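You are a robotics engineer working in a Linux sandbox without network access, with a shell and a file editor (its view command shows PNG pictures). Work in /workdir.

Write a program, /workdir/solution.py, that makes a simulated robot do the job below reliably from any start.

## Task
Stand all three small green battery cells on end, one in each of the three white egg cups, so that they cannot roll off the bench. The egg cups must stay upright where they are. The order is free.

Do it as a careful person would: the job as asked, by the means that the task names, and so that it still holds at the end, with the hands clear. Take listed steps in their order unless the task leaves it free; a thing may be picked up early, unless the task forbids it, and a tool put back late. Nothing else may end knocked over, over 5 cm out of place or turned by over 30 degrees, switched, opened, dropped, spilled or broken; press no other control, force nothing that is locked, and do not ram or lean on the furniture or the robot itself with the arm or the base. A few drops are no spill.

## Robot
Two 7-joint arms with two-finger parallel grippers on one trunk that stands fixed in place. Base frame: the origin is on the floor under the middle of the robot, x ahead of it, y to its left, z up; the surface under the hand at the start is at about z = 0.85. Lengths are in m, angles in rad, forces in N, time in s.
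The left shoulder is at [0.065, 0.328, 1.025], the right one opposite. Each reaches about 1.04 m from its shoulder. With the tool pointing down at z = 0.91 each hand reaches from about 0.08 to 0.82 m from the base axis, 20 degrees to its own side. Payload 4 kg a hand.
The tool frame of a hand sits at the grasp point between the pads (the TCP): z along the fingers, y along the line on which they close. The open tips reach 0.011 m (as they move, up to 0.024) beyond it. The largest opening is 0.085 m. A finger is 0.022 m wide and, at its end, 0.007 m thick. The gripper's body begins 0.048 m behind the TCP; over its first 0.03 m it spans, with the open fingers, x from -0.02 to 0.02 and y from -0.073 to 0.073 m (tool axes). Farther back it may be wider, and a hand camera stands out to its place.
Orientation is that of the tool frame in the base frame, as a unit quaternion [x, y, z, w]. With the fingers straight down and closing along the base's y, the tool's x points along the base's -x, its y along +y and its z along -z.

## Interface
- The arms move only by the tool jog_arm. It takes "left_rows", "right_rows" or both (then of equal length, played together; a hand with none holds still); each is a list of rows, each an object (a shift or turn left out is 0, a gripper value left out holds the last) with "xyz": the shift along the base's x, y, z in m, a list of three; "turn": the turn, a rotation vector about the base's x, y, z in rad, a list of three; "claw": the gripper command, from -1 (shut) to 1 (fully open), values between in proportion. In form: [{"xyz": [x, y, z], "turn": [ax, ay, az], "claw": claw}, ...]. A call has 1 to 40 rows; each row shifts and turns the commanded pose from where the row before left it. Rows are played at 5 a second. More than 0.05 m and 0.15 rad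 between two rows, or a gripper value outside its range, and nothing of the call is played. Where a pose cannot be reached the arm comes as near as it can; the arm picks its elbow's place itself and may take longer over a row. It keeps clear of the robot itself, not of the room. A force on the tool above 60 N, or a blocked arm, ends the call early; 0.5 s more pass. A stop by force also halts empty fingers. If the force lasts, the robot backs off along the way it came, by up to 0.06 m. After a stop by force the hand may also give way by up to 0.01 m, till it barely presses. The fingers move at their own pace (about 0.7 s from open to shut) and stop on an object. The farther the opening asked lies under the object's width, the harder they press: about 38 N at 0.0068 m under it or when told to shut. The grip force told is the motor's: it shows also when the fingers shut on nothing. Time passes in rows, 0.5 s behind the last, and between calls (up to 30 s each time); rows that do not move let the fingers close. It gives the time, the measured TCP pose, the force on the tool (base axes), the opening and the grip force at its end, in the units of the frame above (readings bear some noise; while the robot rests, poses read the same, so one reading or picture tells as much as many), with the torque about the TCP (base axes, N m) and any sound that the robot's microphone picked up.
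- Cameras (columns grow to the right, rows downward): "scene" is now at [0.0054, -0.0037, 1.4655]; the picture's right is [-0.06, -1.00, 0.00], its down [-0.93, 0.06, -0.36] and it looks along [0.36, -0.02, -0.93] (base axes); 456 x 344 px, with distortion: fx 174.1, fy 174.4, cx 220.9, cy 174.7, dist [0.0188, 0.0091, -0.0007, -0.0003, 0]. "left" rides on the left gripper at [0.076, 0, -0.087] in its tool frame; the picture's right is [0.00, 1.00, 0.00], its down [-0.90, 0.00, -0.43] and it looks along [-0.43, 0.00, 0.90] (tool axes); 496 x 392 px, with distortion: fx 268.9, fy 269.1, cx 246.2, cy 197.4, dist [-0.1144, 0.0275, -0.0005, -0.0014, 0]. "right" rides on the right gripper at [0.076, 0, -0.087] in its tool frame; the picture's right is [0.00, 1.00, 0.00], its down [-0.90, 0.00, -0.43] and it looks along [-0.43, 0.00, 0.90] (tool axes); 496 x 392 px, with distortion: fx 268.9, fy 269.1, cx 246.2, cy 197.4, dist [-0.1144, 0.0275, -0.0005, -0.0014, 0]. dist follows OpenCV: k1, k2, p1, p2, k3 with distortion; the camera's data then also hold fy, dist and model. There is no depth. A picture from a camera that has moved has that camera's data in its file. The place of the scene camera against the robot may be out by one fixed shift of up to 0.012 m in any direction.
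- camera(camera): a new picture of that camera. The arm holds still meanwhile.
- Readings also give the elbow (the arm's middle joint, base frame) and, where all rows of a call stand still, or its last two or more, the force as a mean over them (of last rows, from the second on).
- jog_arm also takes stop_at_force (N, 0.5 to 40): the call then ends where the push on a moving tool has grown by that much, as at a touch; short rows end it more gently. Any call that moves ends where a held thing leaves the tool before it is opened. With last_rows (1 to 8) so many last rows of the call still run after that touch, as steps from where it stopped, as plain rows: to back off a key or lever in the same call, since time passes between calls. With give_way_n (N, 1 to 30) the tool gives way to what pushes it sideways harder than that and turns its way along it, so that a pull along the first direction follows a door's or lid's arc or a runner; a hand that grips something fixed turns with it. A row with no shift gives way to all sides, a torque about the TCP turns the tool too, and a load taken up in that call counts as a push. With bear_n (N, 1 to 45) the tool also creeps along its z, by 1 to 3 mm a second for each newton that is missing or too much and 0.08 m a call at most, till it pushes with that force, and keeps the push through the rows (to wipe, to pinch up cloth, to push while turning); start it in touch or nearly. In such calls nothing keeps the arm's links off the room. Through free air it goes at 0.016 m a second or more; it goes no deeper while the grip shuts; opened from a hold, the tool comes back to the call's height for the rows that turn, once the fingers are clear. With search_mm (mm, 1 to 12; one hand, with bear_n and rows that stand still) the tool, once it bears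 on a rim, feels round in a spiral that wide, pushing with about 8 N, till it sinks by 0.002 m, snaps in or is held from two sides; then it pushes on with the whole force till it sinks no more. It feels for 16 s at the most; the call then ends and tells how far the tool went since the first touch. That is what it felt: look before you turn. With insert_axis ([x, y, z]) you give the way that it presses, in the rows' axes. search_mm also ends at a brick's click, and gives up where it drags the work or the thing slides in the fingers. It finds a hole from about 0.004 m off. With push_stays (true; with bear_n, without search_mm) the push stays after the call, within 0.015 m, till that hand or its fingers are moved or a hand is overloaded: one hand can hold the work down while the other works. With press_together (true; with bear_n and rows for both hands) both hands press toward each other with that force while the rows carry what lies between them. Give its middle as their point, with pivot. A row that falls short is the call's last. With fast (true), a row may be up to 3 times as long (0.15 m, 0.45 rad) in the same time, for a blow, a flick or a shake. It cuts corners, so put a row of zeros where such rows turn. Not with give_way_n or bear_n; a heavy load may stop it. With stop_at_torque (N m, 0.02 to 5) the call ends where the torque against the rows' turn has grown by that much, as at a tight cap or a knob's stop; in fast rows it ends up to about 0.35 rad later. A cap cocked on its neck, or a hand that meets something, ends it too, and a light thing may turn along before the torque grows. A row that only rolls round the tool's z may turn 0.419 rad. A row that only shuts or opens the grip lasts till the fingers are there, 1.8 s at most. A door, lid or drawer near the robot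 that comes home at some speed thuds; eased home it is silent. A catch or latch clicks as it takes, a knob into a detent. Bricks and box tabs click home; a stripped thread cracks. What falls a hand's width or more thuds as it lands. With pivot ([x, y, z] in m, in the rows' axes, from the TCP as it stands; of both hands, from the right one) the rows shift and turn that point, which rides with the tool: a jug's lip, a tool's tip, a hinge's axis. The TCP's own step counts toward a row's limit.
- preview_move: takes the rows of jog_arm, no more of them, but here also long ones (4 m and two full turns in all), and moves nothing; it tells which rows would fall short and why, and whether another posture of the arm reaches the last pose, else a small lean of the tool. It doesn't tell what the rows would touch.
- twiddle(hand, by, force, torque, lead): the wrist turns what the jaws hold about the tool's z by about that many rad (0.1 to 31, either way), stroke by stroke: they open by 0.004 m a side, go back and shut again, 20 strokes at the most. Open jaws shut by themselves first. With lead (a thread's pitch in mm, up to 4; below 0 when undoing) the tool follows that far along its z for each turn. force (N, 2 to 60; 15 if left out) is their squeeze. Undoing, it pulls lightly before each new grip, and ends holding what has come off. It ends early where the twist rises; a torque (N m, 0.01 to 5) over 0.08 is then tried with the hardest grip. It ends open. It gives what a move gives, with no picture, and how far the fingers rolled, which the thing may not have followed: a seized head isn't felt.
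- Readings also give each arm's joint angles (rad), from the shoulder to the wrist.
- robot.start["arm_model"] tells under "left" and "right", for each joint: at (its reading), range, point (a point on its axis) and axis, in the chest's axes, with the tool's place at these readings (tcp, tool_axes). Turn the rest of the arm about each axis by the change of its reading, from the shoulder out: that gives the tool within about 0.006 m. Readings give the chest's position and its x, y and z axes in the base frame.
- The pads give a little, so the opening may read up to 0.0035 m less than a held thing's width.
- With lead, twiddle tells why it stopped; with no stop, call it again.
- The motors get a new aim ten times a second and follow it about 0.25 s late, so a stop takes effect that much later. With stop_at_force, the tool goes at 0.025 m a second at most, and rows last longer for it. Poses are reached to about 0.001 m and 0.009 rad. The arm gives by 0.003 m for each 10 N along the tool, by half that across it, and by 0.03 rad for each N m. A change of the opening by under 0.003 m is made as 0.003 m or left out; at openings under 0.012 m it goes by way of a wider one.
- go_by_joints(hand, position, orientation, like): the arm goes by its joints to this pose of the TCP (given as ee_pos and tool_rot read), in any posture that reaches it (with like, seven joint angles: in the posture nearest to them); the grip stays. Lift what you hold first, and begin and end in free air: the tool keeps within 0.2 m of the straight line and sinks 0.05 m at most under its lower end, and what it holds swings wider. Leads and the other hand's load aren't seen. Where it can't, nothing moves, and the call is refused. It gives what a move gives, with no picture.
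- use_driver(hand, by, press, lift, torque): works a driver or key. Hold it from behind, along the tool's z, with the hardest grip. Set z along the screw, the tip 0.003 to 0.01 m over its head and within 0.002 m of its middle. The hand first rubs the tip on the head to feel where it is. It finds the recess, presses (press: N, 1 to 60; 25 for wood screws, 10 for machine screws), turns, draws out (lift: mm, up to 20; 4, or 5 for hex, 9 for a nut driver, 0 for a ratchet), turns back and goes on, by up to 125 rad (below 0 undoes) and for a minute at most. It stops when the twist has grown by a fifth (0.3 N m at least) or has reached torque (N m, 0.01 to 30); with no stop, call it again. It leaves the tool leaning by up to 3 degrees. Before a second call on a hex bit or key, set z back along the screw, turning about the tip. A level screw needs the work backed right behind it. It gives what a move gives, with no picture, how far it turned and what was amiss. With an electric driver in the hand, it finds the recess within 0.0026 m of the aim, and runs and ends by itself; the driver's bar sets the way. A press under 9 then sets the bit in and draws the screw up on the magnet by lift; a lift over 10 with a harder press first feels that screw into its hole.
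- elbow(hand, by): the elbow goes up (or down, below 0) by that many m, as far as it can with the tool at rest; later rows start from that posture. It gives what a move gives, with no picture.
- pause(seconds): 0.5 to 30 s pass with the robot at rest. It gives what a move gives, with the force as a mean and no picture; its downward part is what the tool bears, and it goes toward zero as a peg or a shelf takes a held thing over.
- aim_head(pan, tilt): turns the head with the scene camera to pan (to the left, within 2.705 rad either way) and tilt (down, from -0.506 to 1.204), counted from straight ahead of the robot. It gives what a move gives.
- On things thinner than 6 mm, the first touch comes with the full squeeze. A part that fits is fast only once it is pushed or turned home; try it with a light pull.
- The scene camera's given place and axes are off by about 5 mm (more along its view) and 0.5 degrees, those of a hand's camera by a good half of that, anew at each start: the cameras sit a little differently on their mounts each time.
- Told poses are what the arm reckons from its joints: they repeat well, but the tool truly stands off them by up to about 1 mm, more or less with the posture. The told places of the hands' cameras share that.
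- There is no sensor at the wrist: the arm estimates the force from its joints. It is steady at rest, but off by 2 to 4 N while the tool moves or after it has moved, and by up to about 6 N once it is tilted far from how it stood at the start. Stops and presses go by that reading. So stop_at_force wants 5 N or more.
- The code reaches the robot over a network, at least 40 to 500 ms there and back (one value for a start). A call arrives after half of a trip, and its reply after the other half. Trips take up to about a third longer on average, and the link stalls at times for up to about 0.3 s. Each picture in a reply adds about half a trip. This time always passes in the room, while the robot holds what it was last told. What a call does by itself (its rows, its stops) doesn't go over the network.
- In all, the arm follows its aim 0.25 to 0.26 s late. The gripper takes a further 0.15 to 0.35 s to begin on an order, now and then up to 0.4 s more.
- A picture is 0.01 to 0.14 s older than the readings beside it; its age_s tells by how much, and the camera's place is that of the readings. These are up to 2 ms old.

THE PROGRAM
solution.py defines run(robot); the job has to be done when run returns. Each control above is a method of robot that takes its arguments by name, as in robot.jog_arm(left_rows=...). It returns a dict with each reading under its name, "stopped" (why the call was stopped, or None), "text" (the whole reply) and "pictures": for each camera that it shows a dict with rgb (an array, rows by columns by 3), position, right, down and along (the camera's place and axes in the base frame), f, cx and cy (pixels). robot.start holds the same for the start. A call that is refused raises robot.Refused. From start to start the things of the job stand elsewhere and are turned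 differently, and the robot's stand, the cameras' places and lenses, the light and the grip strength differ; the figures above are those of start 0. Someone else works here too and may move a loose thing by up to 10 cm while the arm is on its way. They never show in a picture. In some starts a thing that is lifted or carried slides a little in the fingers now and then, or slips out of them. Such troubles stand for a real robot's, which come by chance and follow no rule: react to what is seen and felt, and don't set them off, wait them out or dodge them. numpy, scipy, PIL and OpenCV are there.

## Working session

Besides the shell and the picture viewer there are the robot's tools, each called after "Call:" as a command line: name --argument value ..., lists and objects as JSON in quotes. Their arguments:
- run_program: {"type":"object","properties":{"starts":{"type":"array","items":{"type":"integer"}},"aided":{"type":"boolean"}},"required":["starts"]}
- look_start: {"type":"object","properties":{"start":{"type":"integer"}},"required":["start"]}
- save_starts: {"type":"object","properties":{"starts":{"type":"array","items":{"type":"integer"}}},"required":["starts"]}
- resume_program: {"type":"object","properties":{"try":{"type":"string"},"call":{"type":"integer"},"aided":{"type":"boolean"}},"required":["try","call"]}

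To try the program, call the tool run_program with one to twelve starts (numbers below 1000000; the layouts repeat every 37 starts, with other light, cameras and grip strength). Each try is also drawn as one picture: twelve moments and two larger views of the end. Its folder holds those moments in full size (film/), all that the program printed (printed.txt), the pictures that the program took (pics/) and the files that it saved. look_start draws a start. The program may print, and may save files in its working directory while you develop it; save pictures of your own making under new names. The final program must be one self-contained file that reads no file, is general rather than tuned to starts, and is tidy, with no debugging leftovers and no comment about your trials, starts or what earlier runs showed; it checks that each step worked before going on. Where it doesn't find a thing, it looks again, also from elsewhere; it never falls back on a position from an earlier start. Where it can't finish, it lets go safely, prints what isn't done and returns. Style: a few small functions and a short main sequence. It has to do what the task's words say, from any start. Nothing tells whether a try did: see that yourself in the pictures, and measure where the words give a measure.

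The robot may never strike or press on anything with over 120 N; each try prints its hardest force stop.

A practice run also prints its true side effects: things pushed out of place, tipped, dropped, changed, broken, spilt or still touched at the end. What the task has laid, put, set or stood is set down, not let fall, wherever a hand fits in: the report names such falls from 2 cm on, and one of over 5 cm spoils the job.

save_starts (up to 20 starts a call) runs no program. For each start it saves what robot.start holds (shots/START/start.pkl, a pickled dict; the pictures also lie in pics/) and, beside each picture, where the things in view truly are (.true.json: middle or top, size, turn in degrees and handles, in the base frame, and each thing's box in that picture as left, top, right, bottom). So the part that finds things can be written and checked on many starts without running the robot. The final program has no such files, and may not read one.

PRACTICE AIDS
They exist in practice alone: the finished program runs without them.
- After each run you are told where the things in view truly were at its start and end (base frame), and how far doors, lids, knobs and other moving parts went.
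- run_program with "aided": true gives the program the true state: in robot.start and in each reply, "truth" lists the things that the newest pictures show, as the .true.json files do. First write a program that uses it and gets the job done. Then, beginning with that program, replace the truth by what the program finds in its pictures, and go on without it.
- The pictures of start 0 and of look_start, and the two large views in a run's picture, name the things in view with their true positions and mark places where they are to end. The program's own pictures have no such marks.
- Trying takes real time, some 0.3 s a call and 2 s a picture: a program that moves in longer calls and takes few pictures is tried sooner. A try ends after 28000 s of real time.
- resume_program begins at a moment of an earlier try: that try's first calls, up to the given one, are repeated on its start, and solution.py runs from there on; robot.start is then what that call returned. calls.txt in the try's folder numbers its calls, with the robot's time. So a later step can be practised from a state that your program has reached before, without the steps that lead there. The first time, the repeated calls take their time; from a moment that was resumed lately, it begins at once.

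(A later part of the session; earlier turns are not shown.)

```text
truly, at the end (base frame, m): rechargeable cell middle [0.314, 0.239, 0.857], turned 17.0 degrees; egg cup top [0.382, 0.212, 0.872], turned -50.0 degrees; rechargeable cell middle [0.325, -0.015, 0.857], turned 157.0 degrees; egg cup top [0.387, 0.044, 0.872], turned -36.0 degrees; rechargeable cell middle [0.256, -0.054, 0.857], turned -11.0 degrees; egg cup top [0.259, -0.136, 0.872], turned -41.0 degrees; fruit dryer door middle [0.483, 0.397, 0.985], turned to 0.0 degrees (shut 0.0, open 120.0); rubber bung middle [0.3, -0.21, 0.865], turned -90.0 degrees; egg cup middle [0.382, 0.212, 0.873], turned -50.0 degrees; apple ring middle [0.31, 0.356, 0.854], turned -90.0 degrees; egg cup middle [0.259, -0.136, 0.873], turned -41.0 degrees; stand mixer beater middle [0.54, -0.37, 0.981], turned to 0.0 degrees (shut 0.0, open 180.0); mixer bowl middle [0.54, -0.388, 0.966], turned -90.0 degrees; apple ring middle [0.31, 0.434, 0.854], turned -90.0 degrees; stand mixer head middle [0.621, -0.37, 1.136], turned to 0.0 degrees (shut 0.0, open 50.0); egg cup middle [0.387, 0.044, 0.873], turned -36.0 degrees
truly, parts that move: fruit dryer switch turns from 0 (shut) to 36 (open) degrees: -0 at the start, -0 to -0 on the way, -0 at the end; churn lid turns from 0 (shut) to 100 (open) degrees: -0 at the start, -0 to -0 on the way, -0 at the end; churn beater turns from 0 (shut) to 360 (open) degrees: -0 at the start, -0 to -0 on the way, -0 at the end; churn crank turns from 0 (shut) to 360 (open) degrees: -0 at the start, -0 to -0 on the way, -0 at the end; fruit dryer door turns from 0 (shut) to 120 (open) degrees: 0 at the start, 0 to 0 on the way, 0 at the end; stand mixer beater turns from 0 (shut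) to 180 (open) degrees: 0 at the start, 0 to 0 on the way, 0 at the end; stand mixer head turns from 0 (shut) to 50 (open) degrees: 0 at the start, 0 to 0 on the way, 0 at the end
left 0 pred [-1.473 -0.548 -0.861  1.649 -0.424  1.844  3.711] -0.66 got [-0.422 -0.206 -0.503  1.658 -0.099  1.658  3.06 ] err [-0.  0.  0.] None
left 0 pred [-0.368 -0.147 -0.722  1.714 -0.096  1.536  2.796] 0.12 got [-0.34  -0.14  -0.71   1.71  -0.089  1.538  2.779] err [-0.    -0.001  0.   ] None
elbow [-0.342 -0.145 -0.703  1.716 -0.094  1.536  2.789] [-0.0041, 0.3151, 1.4411] None 4.0
right 0 pred [ 0.39   0.097 -0.47   1.714  0.045  1.342  2.273] 0.63 got [ 0.379  0.094 -0.483  1.716  0.047  1.339  2.271] err [-0.001  0.     0.   ] None
right 0 pred [ 0.17  -0.117 -0.289  1.723 -0.033  1.53   2.686] 0.37 got [ 0.178 -0.12  -0.278  1.726 -0.035  1.529  2.688] err [-0. -0.  0.] None
elbow [ 0.18  -0.119 -0.281  1.724 -0.033  1.531  2.684] [0.01, -0.345, 1.4419] None 8.6
left 0 pred [-0.374 -0.146 -0.727  1.713 -0.097  1.538  2.597] 0.36 got [-0.365 -0.147 -0.721  1.714 -0.096  1.538  2.594] err [-0.001 -0.    -0.   ] None
right 0 pred [ 0.161 -0.117 -0.297  1.723 -0.034  1.53   2.487] 0.47 got [ 0.164 -0.119 -0.295  1.724 -0.033  1.531  2.487] err [-0.  0.  0.] None
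left 0 pred [-0.591 -0.124 -0.934  1.81  -0.101  1.406  1.247] 0.52 got [-0.639 -0.134 -0.967  1.812 -0.112  1.407  1.265] err [-0.001  0.    -0.001] None
right 0 pred [ 0.048 -0.084 -0.398  1.821 -0.033  1.398  1.132] 0.52 got [ 0.066 -0.086 -0.386  1.822 -0.03   1.398  1.124] err [-0.001  0.     0.   ] None
left 0 pred [-0.991 -0.608 -0.889  1.801 -0.502  1.437  0.117] 0.61 got [-1.005 -0.618 -0.89   1.796 -0.51   1.45   0.126] err [-0.001 -0.001  0.001] None
right 0 pred [-0.117 -0.226 -0.67   1.805  0.018  1.259 -0.562] 0.65 got [-0.101 -0.227 -0.66   1.806  0.021  1.258 -0.572] err [-0.001  0.     0.   ] None
left 0 pred [-1.665 -0.664 -0.936  1.785 -0.53   1.762 -0.679] 0.28 got [-1.658 -0.667 -0.929  1.785 -0.527  1.765 -0.677] err [-0.001 -0.     0.001] None
right 0 pred [-0.461 -0.146 -0.57   1.792 -0.079  1.474 -1.511] 0.57 got [-0.48  -0.152 -0.581  1.789 -0.086  1.482 -1.504] err [-0.002  0.     0.001] None

start 5: the program ran to its end; ended at 32 s after 24 calls; force stops 0; side effects: none; picture: runs/005_start5/film.png
truly, at the start (base frame, m): rechargeable cell middle [0.308, 0.362, 0.857], turned 176.0 degrees; egg cup top [0.387, 0.234, 0.872], turned 6.0 degrees; rechargeable cell middle [0.35, 0.02, 0.857], turned -90.0 degrees; egg cup top [0.439, -0.034, 0.872], turned -21.0 degrees; rechargeable cell middle [0.353, -0.168, 0.857], turned 82.0 degrees; egg cup top [0.312, -0.115, 0.872], turned -79.0 degrees; fruit dryer switch middle [0.531, 0.25, 1.132], turned to -0.0 degrees (shut 0.0, open 36.0); fruit dryer door middle [0.533, 0.347, 0.985], turned to 0.0 degrees (shut 0.0, open 120.0); fruit dryer upper tray middle [0.685, 0.35, 1.044], slid to 0.0 (shut 0.0, open 0.2); egg cup middle [0.387, 0.234, 0.873], turned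 6.0 degrees; fruit dryer middle [0.69, 0.35, 1.005], turned -90.0 degrees; apple ring middle [0.36, 0.306, 0.854], turned -90.0 degrees; fruit dryer middle tray middle [0.685, 0.35, 0.974], slid to 0.0 (shut 0.0, open 0.2); apple ring middle [0.36, 0.384, 0.854], turned -90.0 degrees; churn lid middle [0.597, -0.04, 1.006], turned to -0.0 degrees (shut 0.0, open 100.0); fruit dryer lower tray middle [0.685, 0.35, 0.904], slid to 0.0 (shut 0.0, open 0.2)
truly, at the end (base frame, m): rechargeable cell middle [0.308, 0.362, 0.857], turned 176.0 degrees; egg cup top [0.387, 0.234, 0.872], turned 6.0 degrees; rechargeable cell middle [0.35, 0.02, 0.857], turned -90.0 degrees; egg cup top [0.439, -0.034, 0.872], turned -21.0 degrees; rechargeable cell middle [0.353, -0.168, 0.857], turned 82.0 degrees; egg cup top [0.312, -0.115, 0.872], turned -79.0 degrees; fruit dryer switch middle [0.531, 0.25, 1.132], turned to -0.0 degrees (shut 0.0, open 36.0); rubber bung middle [0.35, -0.26, 0.865], turned -90.0 degrees; egg cup middle [0.387, 0.234, 0.873], turned 6.0 degrees; apple ring middle [0.36, 0.306, 0.854], turned -90.0 degrees; fruit dryer door middle [0.533, 0.347, 0.985], turned to 0.0 degrees (shut 0.0, open 120.0); apple ring middle [0.36, 0.384, 0.854], turned -90.0 degrees; egg cup middle [0.312, -0.115, 0.873], turned -79.0 degrees; apple ring middle [0.36, 0.462, 0.854], turned -90.0 degrees; stand mixer beater middle [0.59, -0.42, 0.981], turned to 0.0 degrees (shut 0.0, open 180.0); mixer bowl middle [0.59, -0.438, 0.966], turned -90.0 degrees
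truly, parts that move: fruit dryer switch turns from 0 (shut) to 36 (open) degrees: -0 at the start, -0 to -0 on the way, -0 at the end; fruit dryer door turns from 0 (shut) to 120 (open) degrees: 0 at the start, 0 to 0 on the way, 0 at the end; fruit dryer upper tray slides from 0 (shut) to 200 (open) mm: 0 at the start, 0 to 0 on the way, 0 at the end; fruit dryer middle tray slides from 0 (shut) to 200 (open) mm: 0 at the start, 0 to 0 on the way, 0 at the end; churn lid turns from 0 (shut) to 100 (open) degrees: -0 at the start, -0 to -0 on the way, -0 at the end; fruit dryer lower tray slides from 0 (shut) to 200 (open) mm: 0 at the start, 0 to 0 on the way, 0 at the end; churn beater turns from 0 (shut) to 360 (open) degrees: -0 at the start, -0 to -0 on the way, -0 at the end; churn crank turns from 0 (shut) to 360 (open) degrees: -0 at the start, -0 to -0 on the way, -0 at the end
left 0 pred [ 1.693 -0.559  0.863  1.874  0.418  1.646  2.263] 0.39 got [ 1.71  -0.576  0.855  1.878  0.429  1.653  2.238] err [-0.001  0.001 -0.   ] None
left 0 pred [ 1.879 -0.343  0.963  1.756  0.282  1.585  2.202] 0.42 got [ 1.869 -0.333  0.962  1.754  0.276  1.585  2.21 ] err [-0. -0. -0.] None
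elbow [ 1.401 -0.197  0.714  1.752  0.129  1.538  2.44 ] [0.054, 0.4081, 1.438] None 4.6
right 0 pred [ 0.762  0.066 -0.07   1.403  0.008  1.673  2.312] 0.37 got [ 0.75   0.065 -0.086  1.403  0.012  1.67   2.309] err [-0.001  0.     0.   ] None
right 0 pred [ 0.592 -0.121  0.067  1.734  0.011  1.528  2.618] 0.41 got [ 0.585 -0.122  0.063  1.737  0.009  1.527  2.621] err [-0. -0. -0.] None
elbow [ 0.586 -0.12   0.059  1.733  0.012  1.529  2.616] [0.021, -0.362, 1.443] None 8.0
left 0 pred [ 1.362 -0.188  0.688  1.75   0.119  1.538  2.255] 0.5 got [ 1.358 -0.187  0.682  1.751  0.119  1.536  2.251] err [ 0.    -0.001 -0.   ] None
right 0 pred [ 0.565 -0.12   0.048  1.733  0.006  1.529  2.423] 0.51 got [ 0.564 -0.12   0.049  1.733  0.002  1.527  2.424] err [-0.  0. -0.] None
left 0 pred [ 1.141 -0.124  0.571  1.848  0.068  1.399  0.985] 0.52 got [ 1.1   -0.12   0.532  1.848  0.065  1.396  0.988] err [-0. -0. -0.] None
right 0 pred [ 0.449 -0.086 -0.039  1.831 -0.003  1.396  1.084] 0.53 got [ 0.438 -0.084 -0.051  1.829 -0.003  1.401  1.086] err [-0.001  0.     0.   ] None
left 0 pred [ 0.965 -0.183  0.142  1.826  0.254  1.298 -0.867] 0.65 got [ 0.967 -0.182  0.138  1.822  0.257  1.304 -0.874] err [-0.001 -0.001  0.001] None
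right 0 pred [ 0.33  -0.182 -0.354  1.812  0.131  1.269 -0.711] 0.65 got [ 0.374 -0.182 -0.325  1.812  0.141  1.271 -0.726] err [-0.     0.001  0.001] None
left 0 pred [ 0.635 -0.152  0.336  1.816  0.05   1.469 -1.721] 0.57 got [ 0.627 -0.152  0.33   1.813  0.049  1.473 -1.717] err [-0.001  0.     0.001] None
right 0 pred [ 0.05  -0.13  -0.152  1.802 -0.02   1.468 -1.613] 0.57 got [ 0.038 -0.133 -0.159  1.801 -0.024  1.47  -1.604] err [-0.     0.     0.001] None

start 8: the program ran to its end; ended at 29 s after 24 calls; force stops 0; side effects: none; picture: runs/005_start8/film.png
truly, at the start (base frame, m): rechargeable cell middle [0.47, 0.333, 0.857], turned 156.0 degrees; egg cup top [0.5, 0.236, 0.872], turned 152.0 degrees; rechargeable cell middle [0.401, -0.069, 0.857], turned 73.0 degrees; egg cup top [0.514, -0.018, 0.872], turned -28.0 degrees; rechargeable cell middle [0.383, -0.123, 0.857], turned -165.0 degrees; egg cup top [0.468, -0.362, 0.872], turned -36.0 degrees; churn lid middle [0.647, -0.04, 1.006], turned to -0.0 degrees (shut 0.0, open 100.0); rubber bung middle [0.4, -0.26, 0.865], turned -90.0 degrees; fruit dryer door middle [0.583, 0.347, 0.985], turned to 0.0 degrees (shut 0.0, open 120.0); egg cup middle [0.5, 0.236, 0.873], turned 152.0 degrees; churn beater middle [0.65, -0.054, 0.95], turned to -0.0 degrees (shut 0.0, open 360.0); churn crank middle [0.65, -0.141, 0.914], turned to -0.0 degrees (shut 0.0, open 360.0); egg cup middle [0.514, -0.018, 0.873], turned -28.0 degrees; apple ring middle [0.41, 0.306, 0.854], turned -90.0 degrees; egg cup middle [0.468, -0.362, 0.873], turned -36.0 degrees; butter churn middle [0.65, -0.04, 0.925], turned -90.0 degrees
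truly, at the end (base frame, m): rechargeable cell middle [0.47, 0.333, 0.857], turned 156.0 degrees; egg cup top [0.5, 0.236, 0.872], turned 152.0 degrees; rechargeable cell middle [0.401, -0.069, 0.857], turned 73.0 degrees; egg cup top [0.514, -0.018, 0.872], turned -28.0 degrees; rechargeable cell middle [0.383, -0.123, 0.857], turned -165.0 degrees; egg cup top [0.468, -0.362, 0.872], turned -36.0 degrees; rubber bung middle [0.4, -0.26, 0.865], turned -90.0 degrees; apple ring middle [0.41, 0.306, 0.854], turned -90.0 degrees; fruit dryer switch middle [0.581, 0.25, 1.132], turned to -0.0 degrees (shut 0.0, open 36.0); apple ring middle [0.41, 0.384, 0.854], turned -90.0 degrees; egg cup middle [0.468, -0.362, 0.873], turned -36.0 degrees; egg cup middle [0.5, 0.236, 0.873], turned 152.0 degrees; fruit dryer door middle [0.583, 0.347, 0.985], turned to 0.0 degrees (shut 0.0, open 120.0); apple ring middle [0.41, 0.462, 0.854], turned -90.0 degrees; apple ring middle [0.41, 0.54, 0.854], turned -90.0 degrees; stand mixer beater middle [0.64, -0.42, 0.981], turned to 0.0 degrees (shut 0.0, open 180.0)
truly, parts that move: churn lid turns from 0 (shut) to 100 (open) degrees: -0 at the start, -0 to -0 on the way, -0 at the end; fruit dryer door turns from 0 (shut) to 120 (open) degrees: 0 at the start, 0 to 0 on the way, 0 at the end; churn beater turns from 0 (shut) to 360 (open) degrees: -0 at the start, -0 to -0 on the way, -0 at the end; churn crank turns from 0 (shut) to 360 (open) degrees: -0 at the start, -0 to -0 on the way, -0 at the end; stand mixer beater turns from 0 (shut) to 180 (open) degrees: 0 at the start, 0 to 0 on the way, 0 at the end; fruit dryer switch turns from 0 (shut) to 36 (open) degrees: -0 at the start, -0 to -0 on the way, -0 at the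 end
left 0 pred [ 0.132 -0.076 -0.421  1.633 -0.032  1.58   2.588] 0.42 got [ 0.136 -0.079 -0.421  1.635 -0.031  1.578  2.587] err [-0.001  0.    -0.   ] None
left 0 pred [ 0.09  -0.117 -0.355  1.721 -0.042  1.532  2.701] 0.35 got [ 0.094 -0.12  -0.349  1.724 -0.044  1.531  2.704] err [-0.001  0.    -0.   ] None
elbow [ 0.096 -0.119 -0.351  1.723 -0.042  1.531  2.698] [0.0092, 0.341, 1.442] None 3.1
right 0 pred [-0.11  -0.06  -0.683  1.669 -0.038  1.522  2.571] 0.48 got [-0.098 -0.065 -0.67   1.674 -0.037  1.517  2.571] err [ 0.    -0.    -0.001] None
right 0 pred [-0.161 -0.125 -0.566  1.715 -0.066  1.536  2.743] 0.31 got [-0.152 -0.129 -0.555  1.719 -0.07   1.531  2.745] err [-0.001  0.    -0.001] None
elbow [-0.15  -0.126 -0.559  1.717 -0.066  1.532  2.74 ] [0.0031, -0.3281, 1.442] None 6.3
left 0 pred [ 0.076 -0.119 -0.367  1.722 -0.043  1.531  2.503] 0.45 got [ 0.08  -0.117 -0.367  1.721 -0.042  1.532  2.503] err [-0. -0.  0.] None
right 0 pred [-0.176 -0.129 -0.575  1.716 -0.07   1.534  2.549] 0.41 got [-0.169 -0.126 -0.572  1.716 -0.066  1.532  2.539] err [ 0.     0.    -0.001] None
left 0 pred [-0.043 -0.086 -0.478  1.82  -0.04   1.398  1.144] 0.52 got [-0.019 -0.082 -0.459  1.819 -0.037  1.4    1.133] err [-0.  0.  0.] None
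right 0 pred [-0.322 -0.097 -0.72   1.814 -0.065  1.4    1.186] 0.52 got [-0.33  -0.099 -0.723  1.817 -0.068  1.396  1.19 ] err [ 0.    -0.    -0.001] None
left 0 pred [-0.231 -0.248 -0.739  1.804 -0.021  1.26  -0.511] 0.65 got [-0.269 -0.253 -0.766  1.798 -0.033  1.267 -0.497] err [-0.001 -0.001  0.001] None
right 0 pred [-0.664 -0.4   -0.91   1.801 -0.248  1.301 -0.22 ] 0.65 got [-0.691 -0.415 -0.916  1.799 -0.265  1.307 -0.197] err [-0.001  0.001  0.   ] None
left 0 pred [-0.674 -0.167 -0.73   1.788 -0.112  1.479 -1.453] 0.56 got [-0.686 -0.173 -0.735  1.787 -0.115  1.484 -1.443] err [-0.001  0.001  0.001] None
right 0 pred [-1.336 -0.4   -1.021  1.783 -0.339  1.575 -1.063] 0.47 got [-1.339 -0.403 -1.016  1.78  -0.344  1.581 -1.052] err [-0.     0.     0.001] None

start 9: the program ran to its end; ended at 36 s after 24 calls; force stops 0; side effects: none; picture: runs/005_start9/film.png
truly, at the start (base frame, m): rechargeable cell middle [0.428, 0.304, 0.857], turned -81.0 degrees; egg cup top [0.353, 0.215, 0.872], turned 8.0 degrees; rechargeable cell middle [0.424, 0.067, 0.857], turned -178.0 degrees; egg cup top [0.35, 0.011, 0.872], turned 78.0 degrees; rechargeable cell middle [0.338, -0.115, 0.857], turned -177.0 degrees; egg cup top [0.418, -0.131, 0.872], turned -116.0 degrees; fruit dryer switch middle [0.531, 0.3, 1.132], turned to -0.0 degrees (shut 0.0, open 36.0); fruit dryer door middle [0.533, 0.397, 0.985], turned to 0.0 degrees (shut 0.0, open 120.0); churn lid middle [0.597, 0.01, 1.006], turned to -0.0 degrees (shut 0.0, open 100.0); egg cup middle [0.418, -0.131, 0.873], turned -116.0 degrees; churn beater middle [0.6, -0.004, 0.95], turned to -0.0 degrees (shut 0.0, open 360.0); churn crank middle [0.6, -0.091, 0.914], turned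 to -0.0 degrees (shut 0.0, open 360.0); egg cup middle [0.35, 0.011, 0.873], turned 78.0 degrees; rubber bung middle [0.35, -0.21, 0.865], turned -90.0 degrees; butter churn middle [0.6, 0.01, 0.925], turned -90.0 degrees; fruit dryer upper tray middle [0.685, 0.4, 1.044], slid to 0.0 (shut 0.0, open 0.2)
truly, at the end (base frame, m): rechargeable cell middle [0.428, 0.304, 0.857], turned -81.0 degrees; egg cup top [0.353, 0.215, 0.872], turned 8.0 degrees; rechargeable cell middle [0.424, 0.067, 0.857], turned -178.0 degrees; egg cup top [0.35, 0.011, 0.872], turned 78.0 degrees; rechargeable cell middle [0.338, -0.115, 0.857], turned -177.0 degrees; egg cup top [0.418, -0.131, 0.872], turned -116.0 degrees; egg cup middle [0.353, 0.215, 0.873], turned 8.0 degrees; rubber bung middle [0.35, -0.21, 0.865], turned -90.0 degrees; apple ring middle [0.36, 0.356, 0.854], turned -90.0 degrees; fruit dryer door middle [0.533, 0.397, 0.985], turned to 0.0 degrees (shut 0.0, open 120.0); egg cup middle [0.418, -0.131, 0.873], turned -116.0 degrees; apple ring middle [0.36, 0.434, 0.854], turned -90.0 degrees; stand mixer beater middle [0.59, -0.37, 0.981], turned to 0.0 degrees (shut 0.0, open 180.0); mixer bowl middle [0.59, -0.388, 0.966], turned -90.0 degrees; egg cup middle [0.35, 0.011, 0.873], turned 78.0 degrees; stand mixer head middle [0.671, -0.37, 1.136], turned to 0.0 degrees (shut 0.0, open 50.0)
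truly, parts that move: fruit dryer switch turns from 0 (shut) to 36 (open) degrees: -0 at the start, -0 to -0 on the way, -0 at the end; fruit dryer door turns from 0 (shut) to 120 (open) degrees: 0 at the start, 0 to 0 on the way, 0 at the end; churn lid turns from 0 (shut) to 100 (open) degrees: -0 at the start, -0 to -0 on the way, -0 at the end; churn beater turns from 0 (shut) to 360 (open) degrees: -0 at the start, -0 to -0 on the way, -0 at the end; churn crank turns from 0 (shut) to 360 (open) degrees: -0 at the start, -0 to -0 on the way, -0 at the end; fruit dryer upper tray slides from 0 (shut) to 200 (open) mm: 0 at the start, 0 to 0 on the way, 0 at the end; stand mixer beater turns from 0 (shut) to 180 (open) degrees: 0 at the start, 0 to 0 on the way, 0 at the end; stand mixer head turns from 0 (shut) to 50 (open) degrees: 0 at the start, 0 to 0 on the way, 0 at the end
left 0 pred [ 2.01   0.392  2.448  1.789 -0.25   1.657 -2.685] 0.21 got [ 1.827  0.475  2.412  1.794 -0.319  1.703 -2.539] err [-0.  0. -0.] None
left 0 pred [ 1.85   0.631  2.272  1.757 -0.484  1.796 -2.728] 0.25 got [ 1.847  0.635  2.269  1.754 -0.482  1.801 -2.728] err [-0.001 -0.     0.   ] None
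elbow [ 2.149  0.419  2.236  1.758 -0.328  1.649 -3.033] [-0.0229, 0.174, 1.407] None 4.4
right 0 pred [ 0.347  0.074 -0.479  1.736  0.037  1.339  2.308] 0.62 got [ 0.339  0.073 -0.49   1.737  0.038  1.339  2.306] err [-0.  0.  0.] None
right 0 pred [ 0.149 -0.118 -0.307  1.724 -0.035  1.528  2.689] 0.36 got [ 0.157 -0.12  -0.295  1.726 -0.038  1.527  2.691] err [-0.  0.  0.] None
elbow [ 0.161 -0.119 -0.298  1.724 -0.033  1.529  2.686] [0.0101, -0.3438, 1.4421] None 8.0
left 0 pred [ 2.077  0.463  2.229  1.756 -0.363  1.675 -3.174] -0.12 got [ 1.965  0.543  2.241  1.756 -0.422  1.73  -3.061] err [0. 0. 0.] None
right 0 pred [ 0.141 -0.117 -0.313  1.723 -0.036  1.53   2.491] 0.47 got [ 0.143 -0.119 -0.312  1.723 -0.035  1.531  2.485] err [-0.  0.  0.] None
left 1 pred [ 3.052  0.119  2.708  1.847 -0.05   1.403  1.238] 0.0 got [ 2.611  0.183  2.365  1.855 -0.131  1.417  1.354] err [0.001 0.    0.   ] None
right 0 pred [ 0.027 -0.084 -0.417  1.821 -0.034  1.397  1.134] 0.53 got [ 0.047 -0.082 -0.4    1.822 -0.031  1.398  1.131] err [-0.  0. -0.] None
left 0 pred [ 2.231  0.621  2.345  1.845 -0.477  1.446  0.136] 0.46 got [ 2.229  0.625  2.342  1.84  -0.475  1.449  0.131] err [ 0.    -0.     0.001] None
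right 0 pred [-0.14  -0.23  -0.686  1.805  0.012  1.259 -0.554] 0.65 got [-0.161 -0.234 -0.698  1.803  0.002  1.26  -0.545] err [0.    0.001 0.   ] None
left 0 pred [ 1.583  0.652  2.28   1.83  -0.487  1.75  -0.696] 0.29 got [ 1.576  0.656  2.281  1.824 -0.487  1.758 -0.689] err [0.    0.001 0.001] None
right 0 pred [-0.533 -0.151 -0.628  1.79  -0.089  1.475 -1.494] 0.57 got [-0.51  -0.15  -0.606  1.787 -0.089  1.478 -1.497] err [-0.     0.     0.001] None

start 11: the program ran to its end; ended at 31 s after 24 calls; force stops 0; side effects: none; picture: runs/005_start11/film.png
truly, at the start (base frame, m): rechargeable cell middle [0.366, 0.18, 0.857], turned 23.0 degrees; egg cup top [0.406, 0.249, 0.872], turned -158.0 degrees; rechargeable cell middle [0.345, 0.04, 0.857], turned 19.0 degrees; egg cup top [0.402, -0.014, 0.872], turned -12.0 degrees; rechargeable cell middle [0.341, -0.092, 0.857], turned -60.0 degrees; egg cup top [0.272, -0.059, 0.872], turned -176.0 degrees; fruit dryer door middle [0.483, 0.397, 0.985], turned to 0.0 degrees (shut 0.0, open 120.0); egg cup middle [0.406, 0.249, 0.873], turned -158.0 degrees; churn lid middle [0.547, 0.01, 1.006], turned to -0.0 degrees (shut 0.0, open 100.0); churn beater middle [0.55, -0.004, 0.95], turned to -0.0 degrees (shut 0.0, open 360.0); egg cup middle [0.402, -0.014, 0.873], turned -12.0 degrees; churn crank middle [0.55, -0.091, 0.914], turned to -0.0 degrees (shut 0.0, open 360.0); egg cup middle [0.272, -0.059, 0.873], turned -176.0 degrees; fruit dryer upper tray middle [0.635, 0.4, 1.044], slid to 0.0 (shut 0.0, open 0.2); fruit dryer middle [0.64, 0.4, 1.005], turned -90.0 degrees; apple ring middle [0.31, 0.356, 0.854], turned -90.0 degrees
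truly, at the end (base frame, m): rechargeable cell middle [0.366, 0.18, 0.857], turned 23.0 degrees; egg cup top [0.406, 0.249, 0.872], turned -158.0 degrees; rechargeable cell middle [0.345, 0.04, 0.857], turned 19.0 degrees; egg cup top [0.402, -0.014, 0.872], turned -12.0 degrees; rechargeable cell middle [0.341, -0.092, 0.857], turned -60.0 degrees; egg cup top [0.272, -0.059, 0.872], turned -176.0 degrees; fruit dryer switch middle [0.481, 0.3, 1.132], turned to -0.0 degrees (shut 0.0, open 36.0); fruit dryer door middle [0.483, 0.397, 0.985], turned to 0.0 degrees (shut 0.0, open 120.0); rubber bung middle [0.3, -0.21, 0.865], turned -90.0 degrees; egg cup middle [0.406, 0.249, 0.873], turned -158.0 degrees; apple ring middle [0.31, 0.356, 0.854], turned -90.0 degrees; stand mixer beater middle [0.54, -0.37, 0.981], turned to 0.0 degrees (shut 0.0, open 180.0); mixer bowl middle [0.54, -0.388, 0.966], turned -90.0 degrees; apple ring middle [0.31, 0.434, 0.854], turned -90.0 degrees; egg cup middle [0.272, -0.059, 0.873], turned -176.0 degrees; stand mixer head middle [0.621, -0.37, 1.136], turned to 0.0 degrees (shut 0.0, open 50.0)
truly, parts that move: fruit dryer door turns from 0 (shut) to 120 (open) degrees: 0 at the start, 0 to 0 on the way, 0 at the end; churn lid turns from 0 (shut) to 100 (open) degrees: -0 at the start, -0 to -0 on the way, -0 at the end; churn beater turns from 0 (shut) to 360 (open) degrees: -0 at the start, -0 to -0 on the way, -0 at the end; churn crank turns from 0 (shut) to 360 (open) degrees: -0 at the start, -0 to -0 on the way, -0 at the end; fruit dryer upper tray slides from 0 (shut) to 200 (open) mm: 0 at the start, 0 to 0 on the way, 0 at the end; stand mixer beater turns from 0 (shut) to 180 (open) degrees: 0 at the start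, 0 to 0 on the way, 0 at the end; stand mixer head turns from 0 (shut) to 50 (open) degrees: 0 at the start, 0 to 0 on the way, 0 at the end; fruit dryer switch turns from 0 (shut) to 36 (open) degrees: -0 at the start, -0 to -0 on the way, -0 at the end
left 0 pred [-0.855 -0.265 -0.986  1.748 -0.22   1.542  3.033] 0.0 got [-0.693 -0.216 -0.908  1.754 -0.169  1.518  2.946] err [-0.    -0.    -0.001] None
left 0 pred [-0.695 -0.204 -0.939  1.709 -0.164  1.554  2.911] 0.14 got [-0.613 -0.185 -0.89   1.71  -0.143  1.548  2.875] err [-0.001  0.     0.   ] None
elbow [ 0.281 -0.117 -0.195  1.726 -0.023  1.531  2.667] [0.0129, 0.349, 1.4432] None 4.7
right 0 pred [ 0.745  0.057 -0.077  1.477  0.004  1.608  2.32 ] 0.43 got [ 0.735  0.056 -0.091  1.48   0.009  1.606  2.316] err [-0.  0. -0.] None
right 0 pred [ 0.58  -0.121  0.06   1.733  0.007  1.529  2.621] 0.43 got [ 0.574 -0.122  0.056  1.735  0.005  1.529  2.623] err [-0. -0. -0.] None
elbow [ 0.574 -0.12   0.054  1.733  0.007  1.529  2.62 ] [0.0211, -0.362, 1.443] None 7.9
left 0 pred [ 0.263 -0.116 -0.21   1.726 -0.024  1.529  2.471] 0.48 got [ 0.264 -0.117 -0.213  1.726 -0.023  1.531  2.466] err [-0.001 -0.    -0.   ] None
right 0 pred [ 0.555 -0.12   0.039  1.733  0.005  1.529  2.425] 0.51 got [ 0.555 -0.119  0.037  1.733  0.005  1.529  2.421] err [-0.001  0.    -0.   ] None
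left 0 pred [ 0.15  -0.083 -0.307  1.824 -0.026  1.397  1.119] 0.53 got [ 0.159 -0.08  -0.298  1.822 -0.024  1.4    1.121] err [ 0.  0. -0.] None
right 0 pred [ 0.438 -0.086 -0.047  1.831 -0.004  1.396  1.086] 0.53 got [ 0.431 -0.082 -0.056  1.829 -0.005  1.398  1.087] err [ 0.  0. -0.] None
left 0 pred [ 0.006 -0.208 -0.59   1.806  0.055  1.26  -0.611] 0.65 got [ 0.014 -0.206 -0.592  1.805  0.061  1.264 -0.62 ] err [-0.    -0.001  0.   ] None
right 0 pred [ 0.323 -0.183 -0.359  1.813  0.13   1.268 -0.708] 0.65 got [ 0.36  -0.183 -0.335  1.812  0.138  1.271 -0.724] err [-0.001  0.001  0.001] None
left 0 pred [-0.329 -0.138 -0.466  1.794 -0.062  1.471 -1.541] 0.57 got [-0.319 -0.141 -0.454  1.794 -0.063  1.473 -1.534] err [-0.     0.     0.001] None
right 0 pred [ 0.037 -0.13  -0.163  1.802 -0.021  1.468 -1.61 ] 0.57 got [ 0.024 -0.133 -0.171  1.801 -0.024  1.47  -1.607] err [-0.001  0.     0.001] None

start 15: the program ran to its end; ended at 30 s after 24 calls; force stops 0; side effects: none; picture: runs/005_start15/film.png
truly, at the start (base frame, m): rechargeable cell middle [0.418, 0.271, 0.857], turned 75.0 degrees; egg cup top [0.305, 0.269, 0.872], turned -44.0 degrees; rechargeable cell middle [0.309, 0.055, 0.857], turned 122.0 degrees; egg cup top [0.417, 0.046, 0.872], turned -27.0 degrees; rechargeable cell middle [0.31, -0.101, 0.857], turned -21.0 degrees; egg cup top [0.389, -0.231, 0.872], turned -127.0 degrees; fruit dryer door middle [0.483, 0.397, 0.985], turned to 0.0 degrees (shut 0.0, open 120.0); fruit dryer upper tray middle [0.635, 0.4, 1.044], slid to 0.0 (shut 0.0, open 0.2); fruit dryer middle [0.64, 0.4, 1.005], turned -90.0 degrees; fruit dryer middle tray middle [0.635, 0.4, 0.974], slid to 0.0 (shut 0.0, open 0.2); egg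 cup middle [0.305, 0.269, 0.873], turned -44.0 degrees; apple ring middle [0.31, 0.356, 0.854], turned -90.0 degrees; churn lid middle [0.547, 0.01, 1.006], turned to -0.0 degrees (shut 0.0, open 100.0); fruit dryer lower tray middle [0.635, 0.4, 0.904], slid to 0.0 (shut 0.0, open 0.2); apple ring middle [0.31, 0.434, 0.854], turned -90.0 degrees; churn beater middle [0.55, -0.004, 0.95], turned to -0.0 degrees (shut 0.0, open 360.0)
truly, at the end (base frame, m): rechargeable cell middle [0.418, 0.271, 0.857], turned 75.0 degrees; egg cup top [0.305, 0.269, 0.872], turned -44.0 degrees; rechargeable cell middle [0.309, 0.055, 0.857], turned 122.0 degrees; egg cup top [0.417, 0.046, 0.872], turned -27.0 degrees; rechargeable cell middle [0.31, -0.101, 0.857], turned -21.0 degrees; egg cup top [0.389, -0.231, 0.872], turned -127.0 degrees; fruit dryer switch middle [0.481, 0.3, 1.132], turned to -0.0 degrees (shut 0.0, open 36.0); egg cup middle [0.305, 0.269, 0.873], turned -44.0 degrees; fruit dryer door middle [0.483, 0.397, 0.985], turned to 0.0 degrees (shut 0.0, open 120.0); rubber bung middle [0.3, -0.21, 0.865], turned -90.0 degrees; egg cup middle [0.389, -0.231, 0.873], turned -127.0 degrees; apple ring middle [0.31, 0.356, 0.854], turned -90.0 degrees; stand mixer beater middle [0.54, -0.37, 0.981], turned to 0.0 degrees (shut 0.0, open 180.0); mixer bowl middle [0.54, -0.388, 0.966], turned -90.0 degrees; apple ring middle [0.31, 0.434, 0.854], turned -90.0 degrees; stand mixer head middle [0.621, -0.37, 1.136], turned to 0.0 degrees (shut 0.0, open 50.0)
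truly, parts that move: fruit dryer door turns from 0 (shut) to 120 (open) degrees: 0 at the start, 0 to 0 on the way, 0 at the end; fruit dryer upper tray slides from 0 (shut) to 200 (open) mm: 0 at the start, 0 to 0 on the way, 0 at the end; fruit dryer middle tray slides from 0 (shut) to 200 (open) mm: 0 at the start, 0 to 0 on the way, 0 at the end; churn lid turns from 0 (shut) to 100 (open) degrees: -0 at the start, -0 to -0 on the way, -0 at the end; fruit dryer lower tray slides from 0 (shut) to 200 (open) mm: 0 at the start, 0 to 0 on the way, 0 at the end; churn beater turns from 0 (shut) to 360 (open) degrees: -0 at the start, -0 to -0 on the way, -0 at the end; churn crank turns from 0 (shut) to 360 (open) degrees: -0 at the start, -0 to -0 on the way, -0 at the end; stand mixer beater turns from 0 (shut) to 180 (open) degrees: 0 at the start, 0 to 0 on the way, 0 at the end
left 0 pred [-1.393  0.573 -2.171  1.874  0.466  1.611  2.302] 0.41 got [-1.37   0.592 -2.185  1.876  0.482  1.623  2.265] err [-0.001 -0.     0.   ] None
left 0 pred [-1.128  0.325 -2.021  1.709  0.293  1.576  2.229] 0.44 got [-1.134  0.319 -2.023  1.707  0.288  1.578  2.234] err [-0.001 -0.     0.   ] None
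elbow [-1.676  0.155 -2.288  1.712  0.119  1.532  2.517] [0.0379, 0.3888, 1.4409] None 4.5
right 0 pred [ 0.617  0.004 -0.126  1.477 -0.001  1.659  2.395] 0.38 got [ 0.609  0.003 -0.134  1.478  0.     1.658  2.395] err [ 0. -0.  0.] None
right 0 pred [ 0.496 -0.119 -0.009  1.732 -0.003  1.528  2.632] 0.42 got [ 0.492 -0.12  -0.009  1.731 -0.005  1.527  2.635] err [0. 0. 0.] None
elbow [ 0.494 -0.119 -0.012  1.731 -0.003  1.529  2.632] [0.018, -0.3579, 1.443] None 7.4
left 0 pred [-1.712  0.149 -2.309  1.713  0.11   1.529  2.334] 0.51 got [-1.688  0.154 -2.297  1.712  0.117  1.531  2.318] err [-0. -0.  0.] None
right 0 pred [ 0.477 -0.118 -0.028  1.731 -0.003  1.528  2.437] 0.51 got [ 0.475 -0.119 -0.028  1.73  -0.003  1.529  2.436] err [0. 0. 0.] None
left 0 pred [-1.889  0.092 -2.388  1.816  0.064  1.394  1.059] 0.53 got [-1.892  0.094 -2.393  1.817  0.066  1.393  1.054] err [-0.     0.    -0.001] None
right 0 pred [ 0.362 -0.084 -0.116  1.829 -0.01   1.396  1.094] 0.53 got [ 0.36  -0.084 -0.115  1.829 -0.012  1.396  1.098] err [ 0.    -0.001 -0.   ] None
left 0 pred [-2.018  0.178 -2.798  1.816  0.28   1.286 -0.83 ] 0.26 got [-1.869  0.183 -2.688  1.812  0.309  1.299 -0.873] err [-0.001 -0.001  0.   ] None
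right 0 pred [ 0.246 -0.186 -0.417  1.811  0.114  1.266 -0.687] 0.66 got [ 0.239 -0.192 -0.422  1.812  0.112  1.265 -0.688] err [-0.     0.     0.001] None
left 0 pred [-2.214  0.146 -2.488  1.792  0.089  1.466 -1.703] 0.38 got [-2.185  0.154 -2.47   1.791  0.093  1.47  -1.714] err [-0.001 -0.     0.001] None
right 0 pred [-0.086 -0.13  -0.266  1.8   -0.034  1.468 -1.588] 0.57 got [-0.087 -0.129 -0.269  1.794 -0.033  1.477 -1.592] err [-0.001  0.     0.001] None

start 17: the program ran to its end; ended at 32 s after 24 calls; force stops 0; side effects: none; picture: runs/005_start17/film.png
truly, at the start (base frame, m): rechargeable cell middle [0.426, 0.186, 0.857], turned 13.0 degrees; egg cup top [0.407, 0.111, 0.872], turned -128.0 degrees; rechargeable cell middle [0.422, -0.041, 0.857], turned 117.0 degrees; egg cup top [0.358, 0.029, 0.872], turned 40.0 degrees; rechargeable cell middle [0.414, -0.092, 0.857], turned 127.0 degrees; egg cup top [0.47, -0.379, 0.872], turned 127.0 degrees; rubber bung middle [0.4, -0.26, 0.865], turned -90.0 degrees; egg cup middle [0.47, -0.379, 0.873], turned 127.0 degrees; churn lid middle [0.647, -0.04, 1.006], turned to -0.0 degrees (shut 0.0, open 100.0); egg cup middle [0.407, 0.111, 0.873], turned -128.0 degrees; churn crank middle [0.65, -0.141, 0.914], turned to -0.0 degrees (shut 0.0, open 360.0); egg cup middle [0.358, 0.029, 0.873], turned 40.0 degrees; churn beater middle [0.65, -0.054, 0.95], turned to -0.0 degrees (shut 0.0, open 360.0); stand mixer beater middle [0.64, -0.42, 0.981], turned to 0.0 degrees (shut 0.0, open 180.0); mixer bowl middle [0.64, -0.438, 0.966], turned -90.0 degrees; stand mixer head middle [0.721, -0.42, 1.136], turned to 0.0 degrees (shut 0.0, open 50.0)
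truly, at the end (base frame, m): rechargeable cell middle [0.426, 0.186, 0.857], turned 13.0 degrees; egg cup top [0.407, 0.111, 0.872], turned -128.0 degrees; rechargeable cell middle [0.422, -0.041, 0.857], turned 117.0 degrees; egg cup top [0.358, 0.029, 0.872], turned 40.0 degrees; rechargeable cell middle [0.414, -0.092, 0.857], turned 127.0 degrees; egg cup top [0.47, -0.379, 0.872], turned 127.0 degrees; rubber bung middle [0.4, -0.26, 0.865], turned -90.0 degrees; apple ring middle [0.41, 0.306, 0.854], turned -90.0 degrees; fruit dryer switch middle [0.581, 0.25, 1.132], turned to -0.0 degrees (shut 0.0, open 36.0); apple ring middle [0.41, 0.384, 0.854], turned -90.0 degrees; egg cup middle [0.407, 0.111, 0.873], turned -128.0 degrees; egg cup middle [0.47, -0.379, 0.873], turned 127.0 degrees; fruit dryer door middle [0.583, 0.347, 0.985], turned to 0.0 degrees (shut 0.0, open 120.0); apple ring middle [0.41, 0.462, 0.854], turned -90.0 degrees; egg cup middle [0.358, 0.029, 0.873], turned 40.0 degrees; apple ring middle [0.41, 0.54, 0.854], turned -90.0 degrees
truly, parts that move: churn lid turns from 0 (shut) to 100 (open) degrees: -0 at the start, -0 to -0 on the way, -0 at the end; churn crank turns from 0 (shut) to 360 (open) degrees: -0 at the start, -0 to -0 on the way, -0 at the end; churn beater turns from 0 (shut) to 360 (open) degrees: -0 at the start, -0 to -0 on the way, -0 at the end; stand mixer beater turns from 0 (shut) to 180 (open) degrees: 0 at the start, 0 to 0 on the way, 0 at the end; stand mixer head turns from 0 (shut) to 50 (open) degrees: 0 at the start, 0 to 0 on the way, 0 at the end; fruit dryer door turns from 0 (shut) to 120 (open) degrees: 0 at the start, 0 to 0 on the way, 0 at the end; fruit dryer switch turns from 0 (shut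) to 36 (open) degrees: -0 at the start, -0 to -0 on the way, -0 at the end
left 0 pred [ 0.683  0.011 -0.066  1.401  0.002  1.728  2.395] 0.31 got [ 0.674  0.009 -0.079  1.403  0.005  1.726  2.393] err [-0.  0.  0.] None
left 0 pred [ 0.561 -0.122  0.042  1.734  0.006  1.527  2.625] 0.39 got [ 0.557 -0.122  0.04   1.737  0.003  1.525  2.627] err [-0.     0.    -0.001] None
elbow [ 0.559 -0.122  0.038  1.735  0.007  1.527  2.623] [0.02, 0.3609, 1.442] None 3.3
right 0 pred [-1.14  -0.403 -1.018  1.72  -0.349  1.648  3.274] -0.22 got [-0.848 -0.269 -0.963  1.712 -0.22   1.583  3.04 ] err [-0.001  0.001  0.   ] None
right 0 pred [-0.859 -0.26  -1.011  1.708 -0.22   1.574  3.004] 0.05 got [-0.822 -0.246 -1.     1.709 -0.206  1.567  2.978] err [-0.  0. -0.] None
elbow [-0.627 -0.187 -0.901  1.71  -0.147  1.548  2.878] [-0.012, -0.2879, 1.4369] None 7.2
left 0 pred [ 0.539 -0.12   0.025  1.732  0.003  1.529  2.428] 0.51 got [ 0.539 -0.12   0.021  1.733  0.005  1.527  2.421] err [-0. -0. -0.] None
right 0 pred [-0.679 -0.2   -0.93   1.709 -0.16   1.553  2.703] 0.26 got [-0.667 -0.197 -0.923  1.71  -0.157  1.552  2.693] err [-0.001  0.    -0.   ] None
left 0 pred [ 0.422 -0.086 -0.062  1.831 -0.005  1.397  1.088] 0.53 got [ 0.415 -0.086 -0.068  1.831 -0.007  1.398  1.086] err [-0.001  0.    -0.   ] None
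right 0 pred [-1.14  -0.365 -1.149  1.807 -0.332  1.494  1.615] 0.48 got [-1.145 -0.365 -1.154  1.808 -0.333  1.494  1.613] err [-0.     0.001 -0.001] None
left 0 pred [ 0.306 -0.183 -0.371  1.812  0.127  1.268 -0.703] 0.65 got [ 0.293 -0.188 -0.382  1.813  0.122  1.265 -0.702] err [-0.001 -0.     0.   ] None
right 0 pred [-1.35  -0.881 -0.729  1.804 -0.759  1.737  0.512] 0.3 got [-1.079 -0.675 -0.862  1.798 -0.571  1.501  0.213] err [-0.     0.001  0.001] None
left 0 pred [-0.031 -0.13  -0.22   1.801 -0.028  1.468 -1.597] 0.57 got [-0.037 -0.133 -0.227  1.799 -0.028  1.473 -1.6  ] err [-0.001  0.     0.001] None
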